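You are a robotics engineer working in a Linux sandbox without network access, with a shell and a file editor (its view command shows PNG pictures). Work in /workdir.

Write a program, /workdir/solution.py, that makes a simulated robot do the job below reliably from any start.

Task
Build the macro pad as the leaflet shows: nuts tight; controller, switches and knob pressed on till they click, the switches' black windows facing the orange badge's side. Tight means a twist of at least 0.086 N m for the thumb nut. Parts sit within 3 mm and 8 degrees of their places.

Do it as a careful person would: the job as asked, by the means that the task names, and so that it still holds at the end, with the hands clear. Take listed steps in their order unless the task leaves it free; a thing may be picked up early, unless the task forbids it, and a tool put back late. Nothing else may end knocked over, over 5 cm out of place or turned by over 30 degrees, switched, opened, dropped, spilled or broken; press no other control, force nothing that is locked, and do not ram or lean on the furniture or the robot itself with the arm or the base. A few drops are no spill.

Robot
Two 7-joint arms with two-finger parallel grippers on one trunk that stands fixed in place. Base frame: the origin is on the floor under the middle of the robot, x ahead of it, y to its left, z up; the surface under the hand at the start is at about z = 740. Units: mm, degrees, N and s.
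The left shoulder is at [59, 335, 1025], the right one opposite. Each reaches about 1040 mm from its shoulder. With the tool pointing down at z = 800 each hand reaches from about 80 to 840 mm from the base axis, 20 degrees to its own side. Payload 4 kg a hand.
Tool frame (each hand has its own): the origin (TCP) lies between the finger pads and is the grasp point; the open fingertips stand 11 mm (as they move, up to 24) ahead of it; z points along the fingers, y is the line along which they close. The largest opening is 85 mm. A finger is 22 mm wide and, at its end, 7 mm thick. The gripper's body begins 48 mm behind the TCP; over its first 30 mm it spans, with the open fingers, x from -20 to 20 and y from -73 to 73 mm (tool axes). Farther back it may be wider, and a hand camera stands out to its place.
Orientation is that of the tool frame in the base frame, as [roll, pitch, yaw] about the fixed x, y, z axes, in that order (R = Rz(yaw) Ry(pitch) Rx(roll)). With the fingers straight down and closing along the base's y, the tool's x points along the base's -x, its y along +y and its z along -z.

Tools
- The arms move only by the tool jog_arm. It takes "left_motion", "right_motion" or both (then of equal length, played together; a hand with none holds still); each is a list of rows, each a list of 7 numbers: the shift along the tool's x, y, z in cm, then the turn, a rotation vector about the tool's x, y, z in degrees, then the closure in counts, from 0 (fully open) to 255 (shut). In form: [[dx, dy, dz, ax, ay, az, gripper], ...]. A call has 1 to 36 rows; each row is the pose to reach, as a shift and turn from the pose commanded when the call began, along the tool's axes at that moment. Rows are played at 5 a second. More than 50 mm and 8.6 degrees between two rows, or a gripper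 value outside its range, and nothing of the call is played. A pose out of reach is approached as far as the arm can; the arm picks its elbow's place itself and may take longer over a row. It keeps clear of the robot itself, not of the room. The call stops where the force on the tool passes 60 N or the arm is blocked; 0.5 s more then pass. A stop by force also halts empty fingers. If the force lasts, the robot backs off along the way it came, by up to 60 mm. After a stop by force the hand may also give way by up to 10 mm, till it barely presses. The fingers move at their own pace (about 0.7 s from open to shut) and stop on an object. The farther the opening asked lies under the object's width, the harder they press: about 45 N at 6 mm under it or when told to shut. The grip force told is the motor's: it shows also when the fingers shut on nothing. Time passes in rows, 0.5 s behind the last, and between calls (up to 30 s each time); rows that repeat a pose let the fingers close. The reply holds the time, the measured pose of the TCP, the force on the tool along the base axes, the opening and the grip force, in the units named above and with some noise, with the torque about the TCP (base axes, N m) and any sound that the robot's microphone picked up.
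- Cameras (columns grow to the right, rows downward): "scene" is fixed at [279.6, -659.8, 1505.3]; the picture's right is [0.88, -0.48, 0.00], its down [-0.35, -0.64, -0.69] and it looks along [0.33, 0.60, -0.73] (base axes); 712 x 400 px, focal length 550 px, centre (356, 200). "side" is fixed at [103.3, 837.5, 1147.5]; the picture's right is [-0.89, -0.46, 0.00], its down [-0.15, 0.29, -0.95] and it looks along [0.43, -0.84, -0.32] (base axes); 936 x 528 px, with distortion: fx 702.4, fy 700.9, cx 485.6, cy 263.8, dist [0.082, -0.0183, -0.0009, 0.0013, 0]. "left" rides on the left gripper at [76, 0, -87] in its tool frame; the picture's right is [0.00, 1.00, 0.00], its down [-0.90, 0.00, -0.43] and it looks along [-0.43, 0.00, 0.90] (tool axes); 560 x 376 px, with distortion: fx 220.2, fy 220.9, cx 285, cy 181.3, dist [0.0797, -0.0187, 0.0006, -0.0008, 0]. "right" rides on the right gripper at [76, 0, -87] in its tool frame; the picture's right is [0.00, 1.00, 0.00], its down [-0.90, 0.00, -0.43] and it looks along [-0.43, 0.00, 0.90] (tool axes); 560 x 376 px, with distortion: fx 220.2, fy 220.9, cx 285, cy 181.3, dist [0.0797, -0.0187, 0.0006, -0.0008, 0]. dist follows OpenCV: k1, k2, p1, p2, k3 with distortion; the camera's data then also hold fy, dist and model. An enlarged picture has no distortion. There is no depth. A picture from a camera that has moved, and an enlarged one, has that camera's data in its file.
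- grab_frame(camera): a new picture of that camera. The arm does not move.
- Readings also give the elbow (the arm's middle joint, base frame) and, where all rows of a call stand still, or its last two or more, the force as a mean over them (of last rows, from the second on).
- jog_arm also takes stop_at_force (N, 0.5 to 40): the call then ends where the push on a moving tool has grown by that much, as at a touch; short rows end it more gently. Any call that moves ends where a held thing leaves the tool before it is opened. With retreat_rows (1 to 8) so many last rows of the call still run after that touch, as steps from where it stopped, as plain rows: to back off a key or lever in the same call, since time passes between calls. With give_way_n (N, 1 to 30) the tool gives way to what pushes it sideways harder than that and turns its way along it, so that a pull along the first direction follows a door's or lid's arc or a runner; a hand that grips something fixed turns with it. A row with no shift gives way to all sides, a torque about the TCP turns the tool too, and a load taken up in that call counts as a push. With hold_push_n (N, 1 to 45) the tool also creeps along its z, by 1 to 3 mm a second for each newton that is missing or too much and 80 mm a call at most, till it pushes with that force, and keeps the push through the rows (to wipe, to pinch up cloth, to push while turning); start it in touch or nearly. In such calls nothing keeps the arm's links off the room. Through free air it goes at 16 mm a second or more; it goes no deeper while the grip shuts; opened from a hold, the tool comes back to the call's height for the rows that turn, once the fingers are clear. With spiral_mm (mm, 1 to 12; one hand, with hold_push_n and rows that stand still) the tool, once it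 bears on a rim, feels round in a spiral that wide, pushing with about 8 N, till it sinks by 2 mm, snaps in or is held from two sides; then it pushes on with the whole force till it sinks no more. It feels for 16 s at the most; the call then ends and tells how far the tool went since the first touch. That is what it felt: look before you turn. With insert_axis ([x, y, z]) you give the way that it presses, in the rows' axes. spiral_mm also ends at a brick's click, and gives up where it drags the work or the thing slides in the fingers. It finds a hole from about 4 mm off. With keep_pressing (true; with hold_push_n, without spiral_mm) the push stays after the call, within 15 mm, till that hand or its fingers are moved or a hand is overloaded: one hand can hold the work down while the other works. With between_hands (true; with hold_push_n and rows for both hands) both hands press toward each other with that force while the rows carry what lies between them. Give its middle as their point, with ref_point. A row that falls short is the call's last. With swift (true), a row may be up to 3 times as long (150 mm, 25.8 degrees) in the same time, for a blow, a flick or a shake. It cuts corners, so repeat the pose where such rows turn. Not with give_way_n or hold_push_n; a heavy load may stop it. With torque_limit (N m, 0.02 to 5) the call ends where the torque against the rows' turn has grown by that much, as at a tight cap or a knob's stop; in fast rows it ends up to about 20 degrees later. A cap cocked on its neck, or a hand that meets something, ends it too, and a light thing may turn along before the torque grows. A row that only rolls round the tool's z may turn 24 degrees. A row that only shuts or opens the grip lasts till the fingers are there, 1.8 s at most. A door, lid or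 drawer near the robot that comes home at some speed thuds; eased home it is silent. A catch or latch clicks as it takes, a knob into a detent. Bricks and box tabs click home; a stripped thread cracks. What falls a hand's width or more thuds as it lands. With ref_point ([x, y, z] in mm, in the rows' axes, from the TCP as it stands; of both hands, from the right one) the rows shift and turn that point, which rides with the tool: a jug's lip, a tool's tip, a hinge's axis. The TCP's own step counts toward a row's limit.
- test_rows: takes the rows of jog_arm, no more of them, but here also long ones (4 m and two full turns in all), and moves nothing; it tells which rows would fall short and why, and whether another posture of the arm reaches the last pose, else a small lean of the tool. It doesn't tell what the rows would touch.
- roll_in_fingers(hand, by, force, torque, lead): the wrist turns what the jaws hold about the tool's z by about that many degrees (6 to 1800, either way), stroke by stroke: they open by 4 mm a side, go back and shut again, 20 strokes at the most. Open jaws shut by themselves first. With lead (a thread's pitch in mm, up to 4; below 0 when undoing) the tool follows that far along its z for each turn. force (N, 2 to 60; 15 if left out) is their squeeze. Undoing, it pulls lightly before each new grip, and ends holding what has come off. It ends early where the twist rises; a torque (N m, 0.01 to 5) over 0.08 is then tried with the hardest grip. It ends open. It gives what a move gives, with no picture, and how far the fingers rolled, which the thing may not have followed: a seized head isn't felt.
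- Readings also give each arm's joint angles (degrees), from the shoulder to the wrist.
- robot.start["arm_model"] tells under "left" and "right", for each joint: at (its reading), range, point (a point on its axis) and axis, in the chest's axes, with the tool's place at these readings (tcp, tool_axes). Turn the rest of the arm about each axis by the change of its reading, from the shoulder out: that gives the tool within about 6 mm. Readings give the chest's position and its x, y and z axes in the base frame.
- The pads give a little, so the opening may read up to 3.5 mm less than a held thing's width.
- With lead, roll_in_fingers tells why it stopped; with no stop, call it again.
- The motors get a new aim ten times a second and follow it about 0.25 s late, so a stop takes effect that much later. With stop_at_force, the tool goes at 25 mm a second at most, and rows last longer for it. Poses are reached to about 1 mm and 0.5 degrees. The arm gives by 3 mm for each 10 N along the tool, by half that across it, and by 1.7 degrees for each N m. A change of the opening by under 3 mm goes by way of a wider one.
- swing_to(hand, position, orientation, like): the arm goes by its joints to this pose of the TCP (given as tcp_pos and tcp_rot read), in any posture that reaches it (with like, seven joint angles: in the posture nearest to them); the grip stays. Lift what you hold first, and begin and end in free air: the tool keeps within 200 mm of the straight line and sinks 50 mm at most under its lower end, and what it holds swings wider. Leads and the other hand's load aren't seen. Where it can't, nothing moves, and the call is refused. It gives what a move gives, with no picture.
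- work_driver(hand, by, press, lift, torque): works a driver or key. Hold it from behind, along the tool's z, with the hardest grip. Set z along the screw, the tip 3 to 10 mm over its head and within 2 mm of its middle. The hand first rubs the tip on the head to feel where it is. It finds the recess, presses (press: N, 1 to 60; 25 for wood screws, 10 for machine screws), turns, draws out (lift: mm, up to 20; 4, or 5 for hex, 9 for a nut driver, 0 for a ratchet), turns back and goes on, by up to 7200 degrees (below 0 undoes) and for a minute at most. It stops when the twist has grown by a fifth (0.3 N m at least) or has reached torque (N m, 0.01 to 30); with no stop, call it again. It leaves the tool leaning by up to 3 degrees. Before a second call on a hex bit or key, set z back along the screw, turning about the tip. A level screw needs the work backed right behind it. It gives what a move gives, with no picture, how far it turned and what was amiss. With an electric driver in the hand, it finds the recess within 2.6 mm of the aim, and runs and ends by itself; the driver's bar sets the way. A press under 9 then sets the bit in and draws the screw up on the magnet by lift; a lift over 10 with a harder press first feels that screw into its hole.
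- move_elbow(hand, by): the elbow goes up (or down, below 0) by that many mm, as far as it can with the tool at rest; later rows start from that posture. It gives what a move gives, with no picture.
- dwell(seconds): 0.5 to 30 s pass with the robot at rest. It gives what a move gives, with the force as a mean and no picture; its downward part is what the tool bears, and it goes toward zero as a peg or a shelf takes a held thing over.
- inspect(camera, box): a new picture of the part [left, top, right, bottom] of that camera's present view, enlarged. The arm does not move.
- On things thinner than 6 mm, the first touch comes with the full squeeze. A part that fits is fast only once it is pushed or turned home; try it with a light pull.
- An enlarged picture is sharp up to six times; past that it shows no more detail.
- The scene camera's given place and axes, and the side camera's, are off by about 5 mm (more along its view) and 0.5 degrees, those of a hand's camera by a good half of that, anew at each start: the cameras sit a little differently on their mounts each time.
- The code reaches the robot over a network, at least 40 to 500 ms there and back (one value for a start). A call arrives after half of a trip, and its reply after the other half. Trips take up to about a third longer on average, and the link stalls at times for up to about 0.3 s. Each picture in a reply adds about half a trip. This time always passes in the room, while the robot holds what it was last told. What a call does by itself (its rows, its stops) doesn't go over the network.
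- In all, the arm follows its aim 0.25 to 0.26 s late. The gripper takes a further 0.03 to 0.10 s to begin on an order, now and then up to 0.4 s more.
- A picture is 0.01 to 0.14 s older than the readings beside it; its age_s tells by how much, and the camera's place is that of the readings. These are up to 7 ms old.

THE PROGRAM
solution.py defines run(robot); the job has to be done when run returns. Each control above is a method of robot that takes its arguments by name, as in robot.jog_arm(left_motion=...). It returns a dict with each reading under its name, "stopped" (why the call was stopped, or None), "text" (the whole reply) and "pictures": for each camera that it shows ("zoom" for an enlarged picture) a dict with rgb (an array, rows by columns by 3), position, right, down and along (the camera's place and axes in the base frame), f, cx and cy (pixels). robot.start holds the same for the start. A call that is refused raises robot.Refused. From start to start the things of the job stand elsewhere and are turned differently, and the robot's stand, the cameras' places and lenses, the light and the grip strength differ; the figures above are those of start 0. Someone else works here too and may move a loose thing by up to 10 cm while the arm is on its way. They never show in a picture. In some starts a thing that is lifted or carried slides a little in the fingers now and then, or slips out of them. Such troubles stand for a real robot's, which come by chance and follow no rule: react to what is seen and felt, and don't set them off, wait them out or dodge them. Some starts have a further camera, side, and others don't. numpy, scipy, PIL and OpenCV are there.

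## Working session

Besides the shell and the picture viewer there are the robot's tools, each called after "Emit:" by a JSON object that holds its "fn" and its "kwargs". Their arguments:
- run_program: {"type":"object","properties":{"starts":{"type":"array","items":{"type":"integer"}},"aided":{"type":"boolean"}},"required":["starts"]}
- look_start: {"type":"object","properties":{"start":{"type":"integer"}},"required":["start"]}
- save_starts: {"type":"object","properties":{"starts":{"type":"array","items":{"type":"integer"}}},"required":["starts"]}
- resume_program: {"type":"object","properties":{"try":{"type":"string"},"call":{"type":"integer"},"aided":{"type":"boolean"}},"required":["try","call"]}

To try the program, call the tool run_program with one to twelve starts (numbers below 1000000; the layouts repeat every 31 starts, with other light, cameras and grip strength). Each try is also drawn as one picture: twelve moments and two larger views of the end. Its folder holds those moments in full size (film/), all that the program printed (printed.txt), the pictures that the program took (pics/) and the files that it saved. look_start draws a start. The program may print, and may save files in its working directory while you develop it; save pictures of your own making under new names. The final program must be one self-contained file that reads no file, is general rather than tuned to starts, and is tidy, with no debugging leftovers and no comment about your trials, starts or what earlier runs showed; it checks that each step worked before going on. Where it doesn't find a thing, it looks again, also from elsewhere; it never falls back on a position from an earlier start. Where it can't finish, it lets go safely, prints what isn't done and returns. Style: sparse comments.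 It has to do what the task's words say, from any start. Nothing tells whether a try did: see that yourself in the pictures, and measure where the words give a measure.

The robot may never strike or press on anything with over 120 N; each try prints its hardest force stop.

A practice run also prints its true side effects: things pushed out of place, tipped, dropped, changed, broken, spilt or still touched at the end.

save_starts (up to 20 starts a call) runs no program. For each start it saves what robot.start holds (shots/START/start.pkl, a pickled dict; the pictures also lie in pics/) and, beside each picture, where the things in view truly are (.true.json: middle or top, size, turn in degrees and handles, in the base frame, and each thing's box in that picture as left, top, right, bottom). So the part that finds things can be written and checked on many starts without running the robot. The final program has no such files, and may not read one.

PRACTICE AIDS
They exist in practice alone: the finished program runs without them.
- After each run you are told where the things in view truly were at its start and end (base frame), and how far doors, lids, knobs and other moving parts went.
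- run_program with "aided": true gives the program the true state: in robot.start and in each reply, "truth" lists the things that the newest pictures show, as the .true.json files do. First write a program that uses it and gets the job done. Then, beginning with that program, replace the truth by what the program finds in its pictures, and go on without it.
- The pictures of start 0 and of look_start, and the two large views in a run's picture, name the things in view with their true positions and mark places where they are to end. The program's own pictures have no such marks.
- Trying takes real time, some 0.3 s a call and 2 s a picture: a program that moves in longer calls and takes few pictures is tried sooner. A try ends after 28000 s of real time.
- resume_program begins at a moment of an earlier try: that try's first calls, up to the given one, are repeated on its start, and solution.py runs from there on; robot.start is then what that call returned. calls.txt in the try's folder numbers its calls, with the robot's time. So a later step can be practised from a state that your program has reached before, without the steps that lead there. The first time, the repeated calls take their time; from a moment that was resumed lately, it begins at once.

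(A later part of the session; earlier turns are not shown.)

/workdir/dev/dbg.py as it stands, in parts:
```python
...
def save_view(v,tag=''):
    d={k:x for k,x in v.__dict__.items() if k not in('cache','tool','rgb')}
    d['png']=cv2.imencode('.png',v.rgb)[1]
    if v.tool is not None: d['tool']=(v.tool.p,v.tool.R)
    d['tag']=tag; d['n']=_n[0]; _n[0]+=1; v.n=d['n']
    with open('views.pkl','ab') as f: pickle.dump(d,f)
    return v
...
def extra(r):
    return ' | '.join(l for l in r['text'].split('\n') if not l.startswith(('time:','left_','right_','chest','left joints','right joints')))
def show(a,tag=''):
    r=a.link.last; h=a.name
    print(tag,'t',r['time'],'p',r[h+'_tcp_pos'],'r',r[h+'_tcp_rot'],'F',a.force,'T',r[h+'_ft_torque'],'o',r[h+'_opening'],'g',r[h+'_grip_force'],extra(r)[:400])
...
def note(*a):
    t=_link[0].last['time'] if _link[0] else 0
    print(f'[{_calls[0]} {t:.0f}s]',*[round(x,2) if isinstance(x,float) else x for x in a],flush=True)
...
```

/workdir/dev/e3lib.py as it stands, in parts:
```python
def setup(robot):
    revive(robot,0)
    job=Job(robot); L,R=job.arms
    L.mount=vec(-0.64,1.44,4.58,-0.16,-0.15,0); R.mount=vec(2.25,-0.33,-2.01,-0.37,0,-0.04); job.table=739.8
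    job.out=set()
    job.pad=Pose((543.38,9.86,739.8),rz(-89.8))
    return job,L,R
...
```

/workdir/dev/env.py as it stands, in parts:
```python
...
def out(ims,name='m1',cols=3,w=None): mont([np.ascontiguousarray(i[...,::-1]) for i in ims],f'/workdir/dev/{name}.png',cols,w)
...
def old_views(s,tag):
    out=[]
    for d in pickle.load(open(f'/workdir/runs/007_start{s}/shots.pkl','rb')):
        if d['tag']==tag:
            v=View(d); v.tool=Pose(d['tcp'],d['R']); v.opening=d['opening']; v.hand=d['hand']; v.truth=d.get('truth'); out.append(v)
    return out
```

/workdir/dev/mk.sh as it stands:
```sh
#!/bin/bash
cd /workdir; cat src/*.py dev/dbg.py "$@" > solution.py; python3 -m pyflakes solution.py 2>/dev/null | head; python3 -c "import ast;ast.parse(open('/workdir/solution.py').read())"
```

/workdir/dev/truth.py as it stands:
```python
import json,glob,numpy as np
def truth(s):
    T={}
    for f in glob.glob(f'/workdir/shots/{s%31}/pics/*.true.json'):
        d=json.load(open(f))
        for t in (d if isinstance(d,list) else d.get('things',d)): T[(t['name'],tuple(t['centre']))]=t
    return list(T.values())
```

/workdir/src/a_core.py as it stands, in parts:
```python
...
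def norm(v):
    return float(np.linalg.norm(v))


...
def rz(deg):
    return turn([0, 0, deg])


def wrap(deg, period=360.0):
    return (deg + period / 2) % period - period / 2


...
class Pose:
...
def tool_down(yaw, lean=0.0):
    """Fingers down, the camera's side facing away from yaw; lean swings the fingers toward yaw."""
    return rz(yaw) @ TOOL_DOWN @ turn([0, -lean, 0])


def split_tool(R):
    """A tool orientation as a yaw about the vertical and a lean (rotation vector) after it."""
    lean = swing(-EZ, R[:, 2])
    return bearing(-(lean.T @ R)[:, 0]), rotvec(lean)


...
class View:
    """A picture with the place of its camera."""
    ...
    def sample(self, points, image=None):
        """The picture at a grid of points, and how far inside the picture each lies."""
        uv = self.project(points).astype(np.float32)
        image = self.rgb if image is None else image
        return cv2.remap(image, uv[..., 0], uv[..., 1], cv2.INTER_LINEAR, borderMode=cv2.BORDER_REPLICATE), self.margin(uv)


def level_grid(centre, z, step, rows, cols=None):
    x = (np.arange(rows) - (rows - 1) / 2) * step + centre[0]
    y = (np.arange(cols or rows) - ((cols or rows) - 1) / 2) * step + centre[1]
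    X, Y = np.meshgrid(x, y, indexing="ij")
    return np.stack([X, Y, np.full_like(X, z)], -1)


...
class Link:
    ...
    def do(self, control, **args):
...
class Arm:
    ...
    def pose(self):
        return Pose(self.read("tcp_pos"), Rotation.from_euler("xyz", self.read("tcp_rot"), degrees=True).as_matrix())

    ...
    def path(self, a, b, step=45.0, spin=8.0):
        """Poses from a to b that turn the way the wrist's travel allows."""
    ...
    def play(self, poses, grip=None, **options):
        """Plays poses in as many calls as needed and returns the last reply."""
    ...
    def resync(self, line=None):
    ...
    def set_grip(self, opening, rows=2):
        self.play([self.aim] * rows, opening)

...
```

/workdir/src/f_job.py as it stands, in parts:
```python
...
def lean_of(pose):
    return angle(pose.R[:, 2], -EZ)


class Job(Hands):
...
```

```bash
cd /workdir; cat dev/e4.py; echo ------; cat dev/e3lib.py; echo -----; cat runs/017_start0/printed.txt | cut -c1-330; ls runs/017_start0 runs/017_start0/*/ | head -40
```

```text
def run(robot):
    job,L,R=setup(robot)
    def tq():
        t=[]
        for k in range(4):
            r=job.link.do('dwell',seconds=0.5); t.append(r['right_ft_torque'][2])
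        return np.mean(t)
    print(job.link.do('dwell',seconds=1.0)['text'])
    note('free',tq())
    R.set_grip(0,4); show(R); note('gripped',tq())
    a=R.aim; y0=split_tool(R.pose.R)[0]
    for d in (1,2,3,5,8,12,16,20,25,30,40,50,65,80):
        R.play(R.path(R.aim,a@Pose((0,0,0),rz(d)),spin=2)+[a@Pose((0,0,0),rz(d))])
        note(d,wrap(y0-split_tool(R.pose.R)[0]),round(tq(),3),R.force,R.pose.p)
        if d in (12,30,80): R.look(R.pose((0,0,24)),3)
    R.set_grip(26,3)
------
def setup(robot):
    revive(robot,0)
    job=Job(robot); L,R=job.arms
    L.mount=vec(-0.64,1.44,4.58,-0.16,-0.15,0); R.mount=vec(2.25,-0.33,-2.01,-0.37,0,-0.04); job.table=739.8
    job.out=set()
    job.pad=Pose((543.38,9.86,739.8),rz(-89.8))
    return job,L,R
def find(job,arm,shape,guess,yaw,doubt=(9,9,.3,.2,.2,20)):
    v=job.peek(arm,guess(shape.middle),5,yaws=[yaw],slant=27,depth=62)
    p,s=refine(shape,guess,[v],(3,2,1.2,.7,.5,.4),(guess,doubt)); note(shape.name,p,s); return p
def pick(job,arm,shape,pose,yaw,tipz,width,squeeze=7):
    tool=Pose(pose((0,0,tipz+24)),tool_down(yaw))
    job.travel(arm,tool.raised(18),grip=width+10)
    arm.move(tool.raised(6),step=6)
    met=arm.feel(tool,4); note('pick off',arm.pose.p-tool.p,met)
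    arm.set_grip(width-squeeze,3); show(arm,'grip')
    held=arm.pose.inv()@pose; held.p[1]=0
    arm.move(arm.aim.raised(15),step=8)
    return held
def nut(job,arm,P,stud,lead,steps):
    yaw=bearing(vec(*P)-arm.shoulder)+arm.side*60
    pose=find(job,arm,NUT,Pose(P),yaw,(9,9,.3,.2,.2,.1))
    held=pick(job,arm,NUT,pose,yaw,5.5,16)
    top=job.pad((*stud,STUD_TOP))
    R=tool_down(bearing(top-arm.shoulder)+arm.side*150)
    job.travel(arm,Pose(top+EZ*12-R@held.p,R),rest=1)
    held,s,v=job.check_held(arm,NUT,held,(1,1,1,2,2,.1),4); note('held',held.p)
    goal=Pose(top-R@held.p,R)
    arm.move(goal.raised(2),step=4)
    note('above',job.pad.inv()((arm.pose@held).p)-vec(*stud,0))
    met=arm.feel(goal.raised(-6),3,1.5); show(arm,'felt')
    note('at',met,job.pad.inv()((arm.pose@held).p)-vec(*stud,0))
    arm.look(top,4)
    for by in steps:
        r=job.link.do('roll_in_fingers',hand=arm.name,by=by,force=15,lead=lead,torque=0.12); show(arm,'rolled'); note(extra(r))
        arm.resync(); arm.grip=arm.opening
        note('tool says',job.pad.inv()((arm.pose@held).p)-vec(*stud,0))
        g=Pose((*top[:2],(arm.pose@held).p[2]))
        v=arm.look(g(NUT.middle),4)
        p,s=refine(NUT,g,[v],(3,2,1.2,.7,.5,.4),(g,(.3,.3,5,2,2,.1))); note('seen',job.pad.inv()(p.p)-vec(*stud,0),p.tilt,s)
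    arm.move(arm.aim.raised(40))

def seat(job,arm,shape,held,target,R,above,forces,lo,off=(0,0,0)):
    job.travel(arm,Pose(target.p+EZ*(above+10)-R@held.p,R),rest=1)
    held,s,v=job.check_held(arm,shape,held,(1,1,1,4,4,4 if shape is not KNOB else .1),4); note('held',held.p,rotvec(TOOL_DOWN@held.R))
    if shape is KNOB: goal=Pose(target.p-R@held.p,R)
    else: goal=target@held.inv()
    goal=goal.moved(vec(*off))
    arm.move(goal.raised(above),step=4)
    note('above',target.inv()@arm.pose@held)
    for f in forces:
        met=arm.feel(goal.raised(lo),f,1.5); show(arm,f'felt{f}')
        note('at',met,target.inv()@arm.pose@held)
        if 'click' in arm.link.last['text']: break
    job.check_held(arm,shape,held,(1,1,1,4,4,4 if shape is not KNOB else .1),4)
    arm.set_grip(arm.opening+5,3); show(arm,'open')
    arm.move(arm.aim.raised(35),rest=1)
    v=arm.look(target(shape.middle),5)
    p,s=refine(shape,target,[v],(3,2,1.2,.7,.5,.4),(target,(.5,.5,5,3,3,3))); note('seen',target.inv()@p,s)
def switch(job,arm,shape,P,yaw,key,off=(0,0,0)):
    guess=Pose(vec(*P)+EZ*8.25,rz(yaw))
    v=job.peek(arm,guess.p,5,slant=0,depth=62)
    res=[]
    for k in range(4):
        g=guess@Pose((0,0,0),rz(90*k)); p,s=refine(shape,g,[v],(3,2,1.2,.7,.5,.4),(g,(9,9,.3,.5,.5,20))); res.append((s,k,p)); note(k,p,s)
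    pose=max(res)[2]
    target=job.pad@Pose((*key,DECK))
    for way in (0,180):
        a,b=(Pose(q.p+EZ*28,tool_down(q.yaw+way)) for q in (pose,target))
        if arm.reaches(a) and arm.reaches(b): break
    pose=find(job,arm,shape,pose,pose.yaw+way,(2,2,.3,.5,.5,5))
    held=pick(job,arm,shape,pose,pose.yaw+way,3.7,12)
    seat(job,arm,shape,held,target,b.R,9.5,(3,8,15,25,35),-14,off)
-----
time: 400.0
left_tcp_pos: [359.8, 442.8, 928.9]
left_tcp_rot: [-179.9, 0.2, -160.0]
left_ft_force: [0.4, 0.4, -0.5]
left_mean force: [-0.17, -0.17, 0.22]
left_ft_torque: [0.01, 0.01, -0.01]
left_opening: 85.0
left_grip_force: 0.1
left_joint angles: [-70.4, 21.7, -63.5, 117.6, 24.0, 54.6, 154.3]
left_elbow: [105.9, 475.5, 1419.6]
right_tcp_pos: [523.6, 91.9, 790.1]
right_tcp_rot: [-179.7, -0.4, -73.5]
right_ft_force: [-0.9, 1.6, 0.0]
right_mean force: [-0.08, 0.07, 0.23]
right_ft_torque: [0.01, 0.0, 0.01]
right_opening: 24.5
right_grip_force: 0.0
right_joint angles: [50.8, 57.5, 18.9, 63.1, -17.4, 61.8, -105.5]
right_elbow: [289.1, -57.1, 1249.3]
chest position: [0.0, 0.2, 1024.6]
chest axes: [[1.0, 0.0, 0.0], [0.0, 1.0, 0.0], [0.0, 0.0, 1.0]]
[5 406s] free 0.0
 t 407.7 p [523.6, 91.9, 790.1] r [-179.6, -0.4, -73.5] F [ 0.   -0.04  0.14] T [-0.02, 0.0, -0.02] o 15.7 g 45.1 
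[10 413s] gripped 0.0
[15 420s] 1 0.8 0.04 [ 0.02  0.34 -0.04] [523.6  92.  790.1]
[20 427s] 2 1.8 0.05 [ 0.15 -0.06 -0.07] [523.6  92.  790.1]
[25 434s] 3 2.7 0.03 [ 0.09 -0.15 -0.01] [523.6  92.  790.1]
[30 441s] 5 4.8 0.04 [-0.13  0.19  0.36] [523.6  92.  790.1]
[35 449s] 8 7.9 0.03 [-0.16 -0.17  0.12] [523.6  92.  790.1]
[40 456s] 12 11.7 0.05 [ 2.4  -0.98  0.18] [523.5  92.  790.1]
[46 464s] 16 15.6 0.04 [ 0.5  -0.04  0.34] [523.4  92.  790.1]
[51 471s] 20 19.8 0.04 [ 0.11 -0.13  0.17] [523.4  92.  790.1]
[56 479s] 25 24.7 0.04 [-0.03  0.14  0.21] [523.7  92.3 790. ]
[61 486s] 30 29.6 0.07 [-0.03 -0.04  0.44] [523.7  92.3 790. ]
[67 495s] 40 39.5 0.08 [-0.18 -0.18  0.47] [523.6  92.2 790. ]
[72 503s] 50 49.7 0.01 [-0.16 -0.19  0.29] [523.8  92.4 790.3]
[77 511s] 65 64.8 0.02 [0.15 0.39 0.33] [523.2  92.  790.2]
[82 520s] 80 79.7 0.01 [ 0.03  0.2  -0.15] [523.7  92.1 790.2]
runs/017_start0:
calls.txt
film
film.png
pics
printed.txt
solution.py
views.pkl

runs/017_start0/film/:
00_190s.png
01_200s.png
02_211s.png
03_242s.png
04_300s.png
05_371s.png
06_420s.png
07_443s.png
08_467s.png
09_492s.png
10_518s.png
11_522s.png

runs/017_start0/pics/:
211_zoom.json
211_zoom.png
233_zoom.json
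233_zoom.png
256_zoom.json
256_zoom.png
```

```bash
cd /workdir; cat runs/014_start0/printed.txt | cut -c1-420 | tail -30; tail -5 runs/014_start0/calls.txt | cut -c1-300
```

```text
[4 200s] switch plate <[543.18   9.52 760.23] tilt 0.1 yaw -90.0> 0.89
[6 203s] thumb nut <[451.11  21.39 739.79] tilt 0.0 yaw 0.0> 0.72
[9 208s] pick off [ 0.99  0.11 -0.99] False
grip t 210.1 p [452.1, 21.6, 768.5] r [-179.9, -0.1, 162.2] F [ 0.06 -0.03  0.19] T [-0.01, 0.02, 0.04] o 15.5 g 27.9 
[13 215s] held <[ 0.3  -0.25 -0.08] tilt 0.3 yaw 0.0> 0.75
[13 215s] held [ 0.47 -0.14 28.79]
[14 218s] above [ 0.61 -0.12 29.21]
felt t 219.8 p [523.7, 90.9, 794.0] r [179.9, 0.0, 72.5] F [0.6 0.  0.1] T [0.03, 0.02, 0.02] o 15.5 g 28.6 stopped in row 6 (right hand): the force on the tool changed by as much as was asked; the commanded pose now lies on the row's line, as far along as the tool got
[15 220s] at True [ 0.42 -0.34 25.41]
rolled t 242.2 p [524.0, 92.5, 793.2] r [-179.8, 0.1, -107.6] F [0.16 0.14 0.11] T [-0.02, 0.0, -0.04] o 24.3 g 0.0 fingers rolled: 360.0 | strokes: 3
[17 242s] fingers rolled: 360.0 | strokes: 3
[17 242s] tool says [-0.23  0.01 24.61]
[18 242s] seen [-0.05 -0.09 25.56] 0.25 0.63
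rolled t 300.0 p [524.0, 91.9, 791.9] r [-179.6, -0.4, -107.7] F [-0.02 -0.03 -0.11] T [-0.02, 0.0, 0.02] o 24.3 g 0.0 fingers rolled: 720.0 | strokes: 5
[19 300s] fingers rolled: 720.0 | strokes: 5
[19 300s] tool says [ 0.64  0.03 23.31]
[20 300s] seen [-0.02  0.01 24.11] 0.08 0.63
rolled t 370.6 p [522.8, 91.9, 790.1] r [179.7, -0.4, -138.2] F [-0.11 -0.01  0.08] T [-0.03, -0.03, 0.02] o 24.3 g 0.1 fingers rolled: 930.0 | strokes: 6
[21 371s] fingers rolled: 930.0 | strokes: 6
[21 371s] tool says [ 0.33 -1.8  21.51]
[22 371s] seen [-0.12 -0.13 21.66] 0.29 0.25
rolled t 397.8 p [523.0, 92.0, 790.1] r [179.2, 0.2, -72.0] F [-0.02  0.26  0.17] T [0.0, -0.02, 0.04] o 24.3 g 0.0 fingers rolled: 143.0 | strokes: 3 | stopped: the twist at the wrist rose to the torque asked for
[23 398s] fingers rolled: 143.0 | strokes: 3 | stopped: the twist at the wrist rose to the torque asked for
[23 398s] tool says [ 0.22 -1.23 21.51]
[24 398s] seen [-0.01  0.01 23.5 ] 0.04 0.19
[29 405s] switch plate <[542.69  10.5  759.77] tilt 1.1 yaw -89.6> 0.75
135 399.7 s jog_arm
136 401.7 s jog_arm
137 402.1 s inspect
138 404.8 s jog_arm
139 405.2 s inspect
```

```bash
cd /workdir; cat > dev/e4.py <<'EOF'
def run(robot):
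    job,L,R=setup(robot)
    def tr():
        r=job.link.do('inspect',camera='right',box=[200,150,370,300])
        for t in r.get('truth',[]):
            if 'nut' in t['name'] or 'base' in t['name']:
                if abs(t['centre'][0]-524)<40 and abs(t['centre'][1]-50)<60: print('    ',t)
    tr()
    R.resync(); R.grip=R.opening
    R.set_grip(0,4); show(R)
    for lim in (0.05,0.08,0.11):
        a=R.aim; y0=split_tool(R.pose.R)[0]
        r=R.play(R.path(R.aim,a@Pose((0,0,0),rz(30)),spin=1),torque_limit=lim)
        note(lim,wrap(y0-split_tool(R.pose.R)[0]),r['right_ft_torque'],extra(r)); tr()
    R.set_grip(24,3)
    for tq in (0.12,0.15,0.2,0.25,0.3,0.4,0.5):
        r=job.link.do('roll_in_fingers',hand='right',by=170,force=15,lead=0.7,torque=tq); show(R,f'rolled {tq}'); tr()
EOF
dev/mk.sh dev/e3lib.py dev/e4.py
```

```text
(no output)
```

Emit:
{"fn": "resume_program", "kwargs": {"try": "014_start0", "call": 133, "aided": true}}

```text
start 0: the program ran to its end; ended at 520 s after 23 calls; force stops 0; side effects: none; picture: runs/018_start0/film.png
truly, at the start (base frame, mm): steel base middle [543.0, 10.0, 754.0], turned -90.0 degrees; bottom frame middle [635.0, 303.0, 754.0], turned -78.0 degrees; pad circuit board middle [552.0, 285.0, 762.0], turned -78.0 degrees; spacer frame middle [469.0, 267.0, 754.0], turned -78.0 degrees; switch plate middle [718.0, 320.0, 753.0], turned -78.0 degrees; thumb nut middle [451.0, 21.0, 745.0], turned 120.0 degrees; thumb nut middle [390.0, -246.0, 745.0], turned 106.0 degrees; thumb nut middle [669.0, -313.0, 750.0], turned -146.0 degrees; thumb nut middle [344.0, -45.0, 745.0], turned 126.0 degrees; plug-in controller middle [626.0, -178.0, 750.0], turned 85.0 degrees; pad switch middle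 [630.0, -39.0, 747.0], turned -107.0 degrees; pad switch middle [640.0, 101.0, 747.0], turned -43.0 degrees; pad switch middle [706.0, -302.0, 751.0], turned 165.0 degrees; pad switch middle [537.0, -279.0, 755.0], turned 64.0 degrees; pad switch middle [476.0, -29.0, 747.0], turned 90.0 degrees; pad switch middle [670.0, -357.0, 747.0], turned 162.0 degrees
truly, at the end (base frame, mm): steel base middle [543.0, 11.0, 754.0], turned -90.0 degrees; bottom frame middle [542.0, 11.0, 752.0], turned -90.0 degrees; pad circuit board middle [543.0, 11.0, 765.0], turned -90.0 degrees; spacer frame middle [543.0, 10.0, 758.0], turned -90.0 degrees; switch plate middle [543.0, 10.0, 761.0], turned -90.0 degrees; thumb nut middle [524.0, 93.0, 767.0], turned -45.0 degrees; thumb nut middle [390.0, -246.0, 745.0], turned 106.0 degrees; thumb nut middle [669.0, -313.0, 750.0], turned -146.0 degrees; thumb nut middle [344.0, -45.0, 745.0], turned 126.0 degrees; plug-in controller middle [626.0, -178.0, 750.0], turned 85.0 degrees; pad switch middle [630.0, -39.0, 747.0], turned -107.0 degrees; pad switch middle [640.0, 101.0, 747.0], turned -43.0 degrees; pad switch middle [706.0, -302.0, 751.0], turned 165.0 degrees; pad switch middle [537.0, -279.0, 755.0], turned 64.0 degrees; pad switch middle [476.0, -29.0, 747.0], turned 90.0 degrees; pad switch middle [670.0, -357.0, 747.0], turned 162.0 degrees
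 92.0, 767.0], 'size': [16.0, 16.0, 11.0], 'yaw': -7.0, 'tilt': 0, 'foot_top_z': [762.0, 773.0]}
rolled 0.2 t 443.5 p [523.4, 92.1, 790.3] r [-179.8, -0.3, -90.1] F [ 0.09 -0.04 -0.23] T [-0.01, 0.0, 0.0] o 24.3 g 0.0 fingers rolled: 1.0 | strokes: 2 | stopped: the twist at the wrist rose to the torque asked for
     {'name': 'steel base', 'centre': [543.0, 10.0, 754.0], 'size': [184.0, 56.0, 28.0], 'yaw': -90.0, 'tilt': 0, 'foot_top_z': [740.0, 768.0]}
     {'name': 'thumb nut', 'centre': [523.0, 92.0, 767.0], 'size': [16.0, 16.0, 11.0], 'yaw': -15.0, 'tilt': 0, 'foot_top_z': [761.0, 773.0]}
rolled 0.25 t 455.8 p [523.3, 91.9, 790.4] r [-179.8, -0.3, -103.3] F [0.01 0.09 0.17] T [-0.01, -0.01, 0.0] o 24.3 g 0.0 fingers rolled: 1.0 | strokes: 2 | stopped: the twist at the wrist rose to the torque asked for
     {'name': 'steel base', 'centre': [543.0, 10.0, 754.0], 'size': [184.0, 56.0, 28.0], 'yaw': -90.0, 'tilt': 0, 'foot_top_z': [740.0, 768.0]}
     {'name': 'thumb nut', 'centre': [523.0, 92.0, 767.0], 'size': [16.0, 16.0, 11.0], 'yaw': -27.0, 'tilt': 0, 'foot_top_z': [761.0, 772.0]}
rolled 0.3 t 468.3 p [523.3, 92.4, 790.6] r [-179.8, -0.2, -113.6] F [-0.05 -0.03  0.11] T [0.01, 0.05, 0.01] o 24.3 g 0.0 fingers rolled: 1.0 | strokes: 2 | stopped: the twist at the wrist rose to the torque asked for
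     {'name': 'steel base', 'centre': [543.0, 11.0, 754.0], 'size': [184.0, 56.0, 28.0], 'yaw': -90.0, 'tilt': 0, 'foot_top_z': [740.0, 768.0]}
     {'name': 'thumb nut', 'centre': [523.0, 92.0, 767.0], 'size': [16.0, 16.0, 11.0], 'yaw': -35.0, 'tilt': 0, 'foot_top_z': [761.0, 772.0]}
rolled 0.4 t 494.0 p [522.7, 91.9, 791.0] r [-179.8, -0.2, -103.2] F [ 0.67  0.15 -0.1 ] T [-0.01, 0.04, 0.02] o 23.5 g 0.1 fingers rolled: 170.0 | strokes: 3
     {'name': 'steel base', 'centre': [543.0, 11.0, 754.0], 'size': [184.0, 56.0, 28.0], 'yaw': -90.0, 'tilt': 0, 'foot_top_z': [740.0, 768.0]}
     {'name': 'thumb nut', 'centre': [524.0, 93.0, 767.0], 'size': [16.0, 16.0, 11.0], 'yaw': -41.0, 'tilt': 0, 'foot_top_z': [761.0, 772.0]}
rolled 0.5 t 519.5 p [523.9, 92.1, 791.4] r [-179.8, -0.1, -92.8] F [-0.05  0.24 -0.07] T [-0.03, -0.02, -0.02] o 24.5 g 0.1 fingers rolled: 170.0 | strokes: 3
     {'name': 'steel base', 'centre': [543.0, 11.0, 754.0], 'size': [184.0, 56.0, 28.0], 'yaw': -90.0, 'tilt': 0, 'foot_top_z': [740.0, 768.0]}
     {'name': 'thumb nut', 'centre': [524.0, 93.0, 767.0], 'size': [16.0, 16.0, 11.0], 'yaw': -45.0, 'tilt': 0, 'foot_top_z': [761.0, 772.0]}
```

```bash
cd /workdir; cat runs/018_start0/printed.txt | grep -v "steel base" | cut -c1-300 | head -16
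```

```text
     {'name': 'thumb nut', 'centre': [524.0, 92.0, 767.0], 'size': [16.0, 16.0, 11.0], 'yaw': 3.0, 'tilt': 0, 'foot_top_z': [762.0, 773.0]}
 t 400.8 p [523.6, 92.0, 790.1] r [-179.6, -0.4, -73.5] F [-0.24  0.21  0.15] T [-0.03, -0.02, 0.02] o 15.4 g 44.7 
[3 402s] 0.05 0.2 [0.01, 0.16, 0.01] stopped in row 2 (right hand): the torque grew by the amount asked; the commanded pose is now the measured one
     {'name': 'thumb nut', 'centre': [524.0, 92.0, 767.0], 'size': [16.0, 16.0, 11.0], 'yaw': 3.0, 'tilt': 0, 'foot_top_z': [762.0, 773.0]}
[5 404s] 0.08 0.2 [-0.02, 0.1, -0.05] stopped in row 2 (right hand): the torque grew by the amount asked; the commanded pose is now the measured one
     {'name': 'thumb nut', 'centre': [524.0, 92.0, 767.0], 'size': [16.0, 16.0, 11.0], 'yaw': 2.0, 'tilt': 0, 'foot_top_z': [762.0, 773.0]}
[7 406s] 0.11 0.1 [0.0, 0.08, -0.07] stopped in row 2 (right hand): the torque grew by the amount asked; the commanded pose is now the measured one
     {'name': 'thumb nut', 'centre': [524.0, 92.0, 767.0], 'size': [16.0, 16.0, 11.0], 'yaw': 2.0, 'tilt': 0, 'foot_top_z': [762.0, 773.0]}
rolled 0.12 t 419.5 p [523.6, 92.0, 790.1] r [-179.9, -0.4, -76.3] F [-0.18  0.12  0.14] T [-0.02, -0.04, -0.01] o 24.3 g 0.0 fingers rolled: 2.0 | strokes: 2 | stopped: the twist at the wrist rose to the torque asked for
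     {'name': 'thumb nut', 'centre': [524.0, 92.0, 767.0], 'size': [16.0, 16.0, 11.0], 'yaw': -1.0, 'tilt': 0, 'foot_top_z': [762.0, 773.0]}
rolled 0.15 t 431.4 p [523.6, 91.9, 790.2] r [-179.9, -0.3, -81.3] F [-0.2  -0.15  0.19] T [-0.02, 0.01, 0.0] o 24.3 g 0.1 fingers rolled: 2.0 | strokes: 2 | stopped: the twist at the wrist rose to the torque asked for
     {'name': 'thumb nut', 'centre': [523.0, 92.0, 767.0], 'size': [16.0, 16.0, 11.0], 'yaw': -7.0, 'tilt': 0, 'foot_top_z': [762.0, 773.0]}
rolled 0.2 t 443.5 p [523.4, 92.1, 790.3] r [-179.8, -0.3, -90.1] F [ 0.09 -0.04 -0.23] T [-0.01, 0.0, 0.0] o 24.3 g 0.0 fingers rolled: 1.0 | strokes: 2 | stopped: the twist at the wrist rose to the torque asked for
     {'name': 'thumb nut', 'centre': [523.0, 92.0, 767.0], 'size': [16.0, 16.0, 11.0], 'yaw': -15.0, 'tilt': 0, 'foot_top_z': [761.0, 773.0]}
rolled 0.25 t 455.8 p [523.3, 91.9, 790.4] r [-179.8, -0.3, -103.3] F [0.01 0.09 0.17] T [-0.01, -0.01, 0.0] o 24.3 g 0.0 fingers rolled: 1.0 | strokes: 2 | stopped: the twist at the wrist rose to the torque asked for
     {'name': 'thumb nut', 'centre': [523.0, 92.0, 767.0], 'size': [16.0, 16.0, 11.0], 'yaw': -27.0, 'tilt': 0, 'foot_top_z': [761.0, 772.0]}
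```

```bash
cd /workdir
cat dev/mont.py; cd dev; cat > t.py <<'EOF'
from env import *
vs=old_views(4,'survey')
print(len(vs), vs[0].rgb.shape)
out([v.rgb for v in vs],cols=4,w=480)
EOF
python3 t.py
```

```text
import sys,cv2,numpy as np
def mont(files,out,cols=2,w=None,label=True):
    ims=[]
    for f in files:
        im=cv2.imread(f) if isinstance(f,str) else f
        if im is None: im=np.zeros((100,100,3),np.uint8)
        if w: im=cv2.resize(im,(w,int(im.shape[0]*w/im.shape[1])),interpolation=cv2.INTER_AREA)
        if label and isinstance(f,str): cv2.putText(im,'/'.join(f.split('/')[-3::2]),(3,12),0,0.4,(0,255,255),1)
        ims.append(im)
    H=max(i.shape[0] for i in ims);W=max(i.shape[1] for i in ims)
    rows=(len(ims)+cols-1)//cols
    o=np.zeros((H*rows,W*cols,3),np.uint8)
    for k,i in enumerate(ims): o[k//cols*H:k//cols*H+i.shape[0],k%cols*W:k%cols*W+i.shape[1]]=i
    cv2.imwrite(out,o)
if __name__=='__main__':
    mont(sys.argv[4:],sys.argv[1],int(sys.argv[2]),int(sys.argv[3]) or None)
12 (375, 560, 3)
```

View /workdir/dev/m1.png

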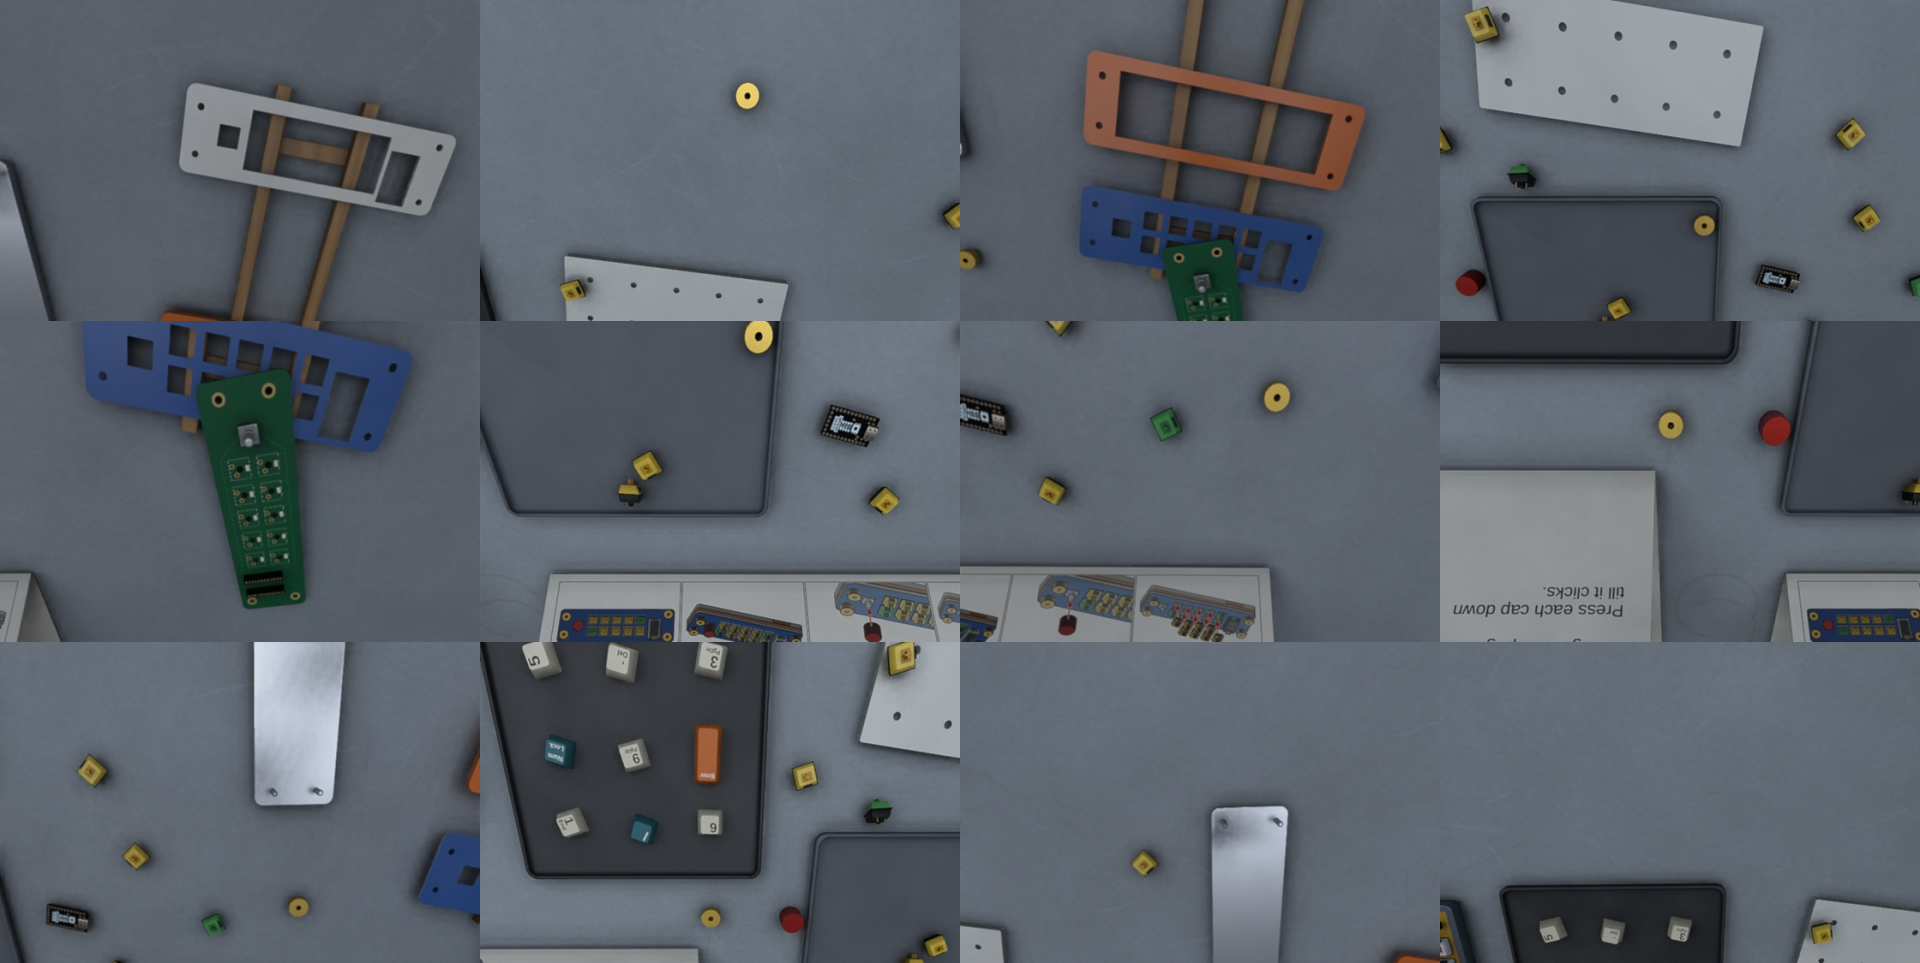

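View /workdir/start0/pics/000_scene.png

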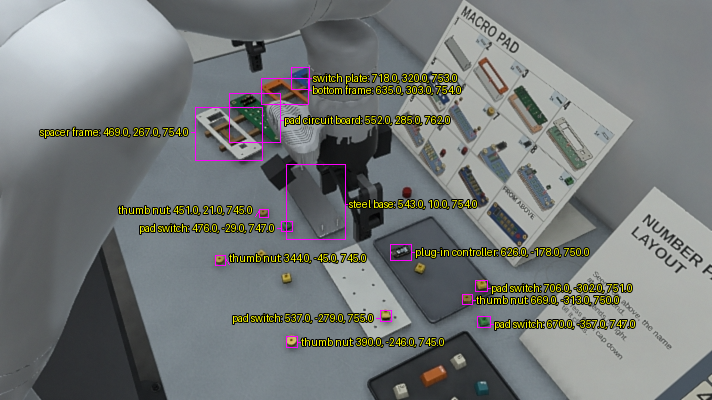

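```bash
cd /workdir/dev; cat > t.py <<'EOF'
from env import *
def mosaic(vs,z=740,step=1.0):
    g=level_grid((620,0),z,step,int(760/step),int(1200/step))
    best=np.full(g.shape[:2],-1e9); im=np.zeros((*g.shape[:2],3),np.uint8)
    for v in vs:
        c,m=v.sample(g)
        d=g-v.pos; sc=-np.linalg.norm(d[...,:2],axis=-1)/np.abs(d[...,2])+np.minimum(m,30)/100
        sc[(m<1)|(d@v.axes[2]<0)]=-1e9
        k=sc>best; im[k]=c[k]; best[k]=sc[k]
    return im[::-1,::-1].copy()
ims=[]
for s in (1,13):
    vs=old_views(s,'survey'); im=mosaic(vs)
    for x in range(300,1000,100): cv2.putText(im,str(x),(0,int(380-(x-620))),0,.5,(255,255,0),1)
    for y in range(-500,600,100): cv2.putText(im,str(y),(600-y,750),0,.5,(255,255,0),1)
    ims.append(im)
for v in vs: print(v.hand,v.tool, v.pos)
out(ims,cols=1,w=1100)
EOF
python3 t.py; python3 - <<'EOF'
import sys; sys.path.insert(0,'/workdir/dev')
from truth import truth
for s in range(16):
    print(s,[(t['name'][:9],*map(int,t['centre']),int(t['yaw']),t['tilt']) for t in truth(s) if t['name'] in('steel base','pad circuit board','switch plate','bottom frame','spacer frame')])
EOF
```

```text
left <[440.5 339.7 949.9] tilt 180.0 yaw -0.0> [ 364.9  340.  1037.3]
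right <[ 438.9 -110.5  950.8] tilt 179.9 yaw -0.1> [ 363.2 -110.3 1037.4]
left <[618.4 342.4 950.9] tilt 180.0 yaw -0.0> [ 542.9  342.4 1038.6]
right <[ 619.5 -109.6  948.8] tilt 179.9 yaw -0.1> [ 543.6 -109.1 1035.5]
left <[699.9 340.5 949.6] tilt 166.2 yaw 0.8> [ 605.3  340.6 1016.3]
right <[ 700.6 -108.7  950.4] tilt 166.3 yaw -0.5> [ 606.4 -109.4 1016.5]
left <[699.4 106.8 948. ] tilt 166.0 yaw 2.5> [ 604.8  105.7 1013.8]
right <[ 699.6 -340.2  948.7] tilt 165.9 yaw 1.6> [ 605.3 -340.1 1013.8]
left <[621.5 109.3 952. ] tilt 179.5 yaw -157.7> [ 545.9  110.5 1039.2]
right <[ 621.4 -339.6  952.5] tilt 179.9 yaw -0.1> [ 545.9 -339.5 1039.4]
left <[440.5 112.5 949. ] tilt 179.7 yaw 37.1> [ 364.3  111.9 1035.8]
right <[ 440.4 -340.4  949.2] tilt 179.9 yaw -0.1> [ 364.7 -340.2 1036.2]
0 [('steel bas', 543, 10, 754, -90, 0), ('bottom fr', 635, 303, 754, -78, 0), ('pad circu', 552, 285, 762, -78, 0), ('spacer fr', 469, 267, 754, -78, 0), ('switch pl', 718, 320, 753, -78, 0)]
1 [('steel bas', 540, 87, 754, -178, 0), ('bottom fr', 742, 326, 754, -85, 0), ('pad circu', 502, 270, 750, -70, 0), ('spacer fr', 573, 311, 754, -85, 0), ('switch pl', 827, 333, 753, -85, 0)]
2 [('steel bas', 469, 110, 754, 180, 0), ('bottom fr', 680, 304, 754, -80, 0), ('pad circu', 596, 290, 762, -80, 0), ('spacer fr', 512, 276, 754, -80, 0), ('switch pl', 764, 318, 753, -80, 0)]
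3 [('steel bas', 648, 78, 754, -177, 0), ('bottom fr', 665, 344, 754, -106, 0), ('pad circu', 830, 253, 758, -30, 5), ('spacer fr', 502, 390, 754, -106, 0), ('switch pl', 747, 321, 753, -106, 0)]
4 [('steel bas', 490, 148, 754, 1, 0), ('bottom fr', 560, 362, 754, -100, 0), ('pad circu', 734, 358, 758, -170, 5), ('spacer fr', 393, 393, 754, -100, 0), ('switch pl', 644, 347, 753, -100, 0)]
5 [('steel bas', 437, 33, 754, 161, 0), ('bottom fr', 634, 287, 754, -81, 0), ('pad circu', 550, 274, 762, -81, 0), ('spacer fr', 466, 261, 754, -81, 0), ('switch pl', 718, 300, 753, -81, 0)]
6 [('steel bas', 425, 126, 754, -86, 0), ('bottom fr', 700, 249, 754, -72, 0), ('pad circu', 619, 223, 762, -72, 0), ('spacer fr', 538, 197, 754, -72, 0), ('switch pl', 781, 275, 753, -72, 0)]
7 [('steel bas', 694, 30, 754, 61, 0), ('bottom fr', 770, 256, 754, -89, 0), ('pad circu', 572, 3, 750, 84, 0), ('spacer fr', 600, 254, 754, -89, 0), ('switch pl', 855, 257, 753, -89, 0)]
8 [('steel bas', 467, 23, 754, 179, 0), ('bottom fr', 650, 346, 754, -82, 0), ('pad circu', 566, 334, 762, -82, 0), ('spacer fr', 482, 323, 754, -82, 0), ('switch pl', 734, 357, 753, -82, 0)]
9 [('steel bas', 479, -60, 754, 152, 0), ('bottom fr', 658, 272, 754, -83, 0), ('pad circu', 574, 261, 762, -83, 0), ('spacer fr', 489, 250, 754, -83, 0), ('switch pl', 742, 283, 753, -83, 0)]
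10 [('steel bas', 507, 39, 754, -132, 0), ('bottom fr', 592, 294, 754, -78, 0), ('pad circu', 508, 277, 762, -78, 0), ('spacer fr', 425, 260, 754, -78, 0), ('switch pl', 675, 311, 753, -78, 0)]
11 [('steel bas', 514, -103, 754, 14, 0), ('bottom fr', 764, 181, 754, -81, 0), ('pad circu', 680, 167, 762, -81, 0), ('spacer fr', 596, 153, 754, -81, 0), ('switch pl', 848, 195, 753, -81, 0)]
12 [('steel bas', 467, 68, 754, -1, 0), ('bottom fr', 681, 344, 754, -78, 0), ('pad circu', 822, 424, 759, 24, 6), ('spacer fr', 515, 307, 754, -78, 0), ('switch pl', 764, 362, 753, -77, 0)]
13 [('steel bas', 723, -8, 754, 117, 0), ('bottom fr', 713, 224, 754, -97, 0), ('pad circu', 628, 235, 762, -97, 0), ('spacer fr', 544, 246, 754, -97, 0), ('switch pl', 797, 213, 753, -97, 0)]
14 [('steel bas', 403, 146, 754, -176, 0), ('bottom fr', 580, 377, 754, -70, 0), ('pad circu', 594, 40, 750, -5, 0), ('spacer fr', 419, 320, 754, -70, 0), ('switch pl', 660, 406, 753, -70, 0)]
15 [('steel bas', 543, -2, 754, -85, 0), ('bottom fr', 602, 245, 754, -87, 0), ('pad circu', 360, 125, 750, 101, 0), ('spacer fr', 432, 237, 754, -87, 0), ('switch pl', 687, 250, 753, -87, 0)]
```

View /workdir/dev/m1.png

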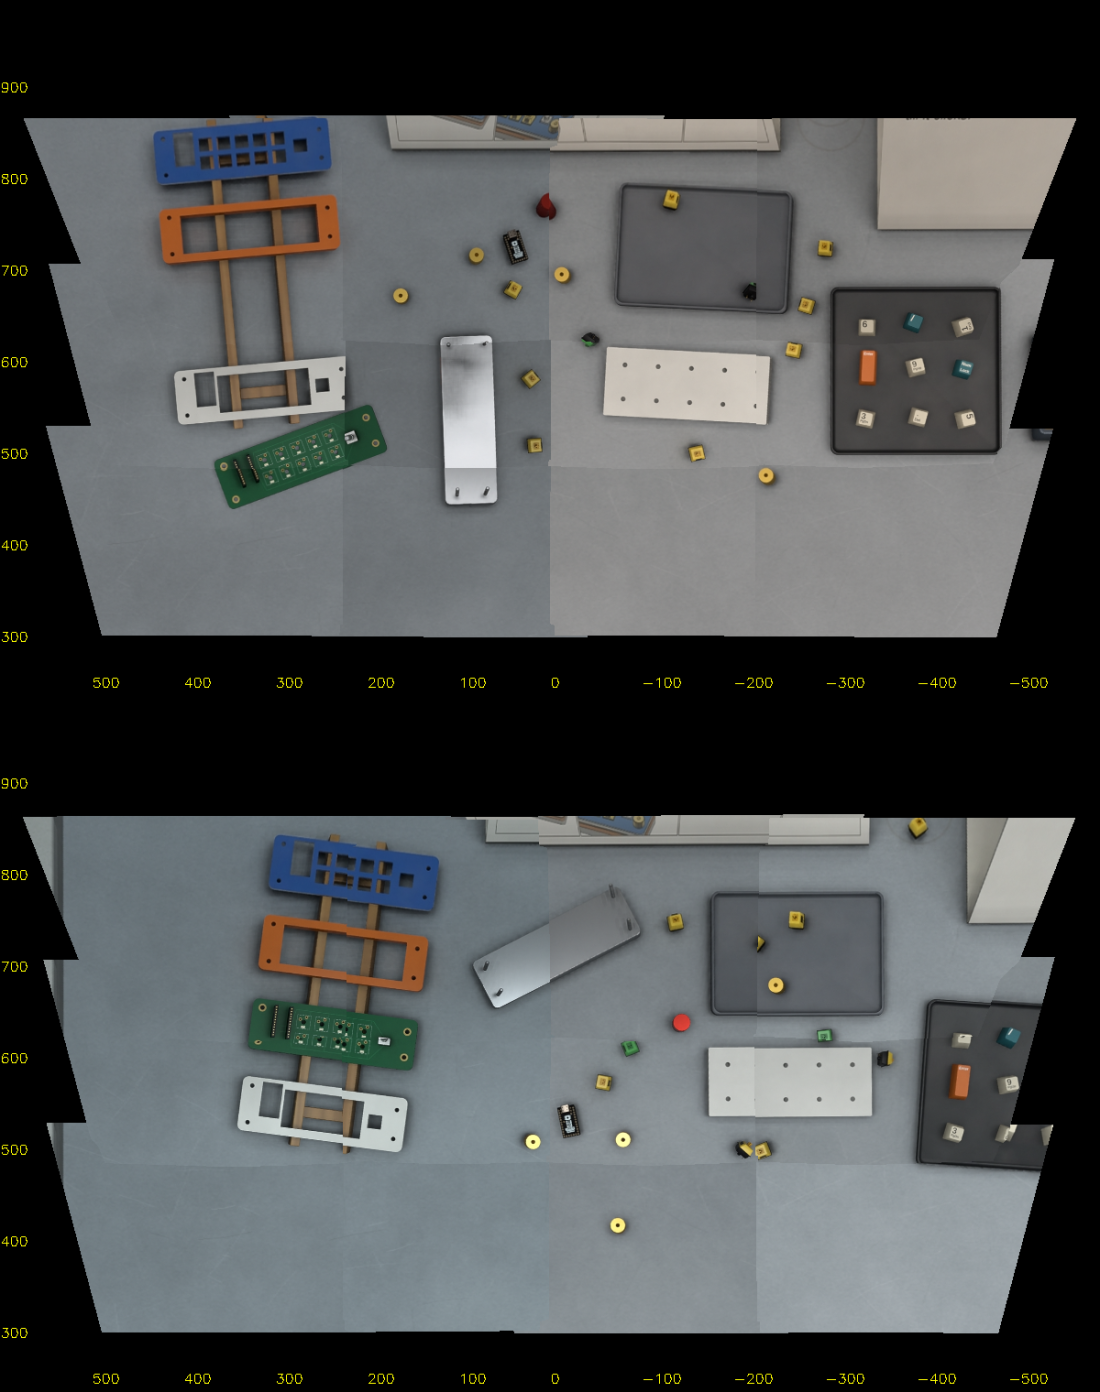

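```bash
cd /workdir
cat > dev/e5.py <<'EOF'
def run(robot):
    job=Job(robot); L,R=job.arms
    rows=((400,0),(590,0),(715,18))
    for (x,lean),ys in [(r,(340,-110)) for r in rows]+[(r,(110,-340)) for r in rows[::-1]]:
        goals=[Pose((x,y,950),tool_down(0,lean)) for y in ys]
        paths=[a.path(a.aim,g) for a,g in zip(job.arms,goals)]
        n=max(map(len,paths))+2
        r=job.link.do('jog_arm',**{f'{a.name}_motion':a.rows(p+p[-1:]*(n-len(p)),[85]*n) for a,p in zip(job.arms,paths)})
        for a,g in zip(job.arms,goals):
            a.aim=g
            if r['stopped'] or 'short by' in r['text']: a.resync()
            v=View(job.link.do('inspect',camera=a.name,box=[127,0,443,212])['pictures']['zoom'],a); save_view(v,'survey')
            if norm(a.pose.p-g.p)>4: note(a.name,a.pose.p,lean_of(a.pose))
EOF
dev/mk.sh dev/e5.py
```

```text
(no output)
```

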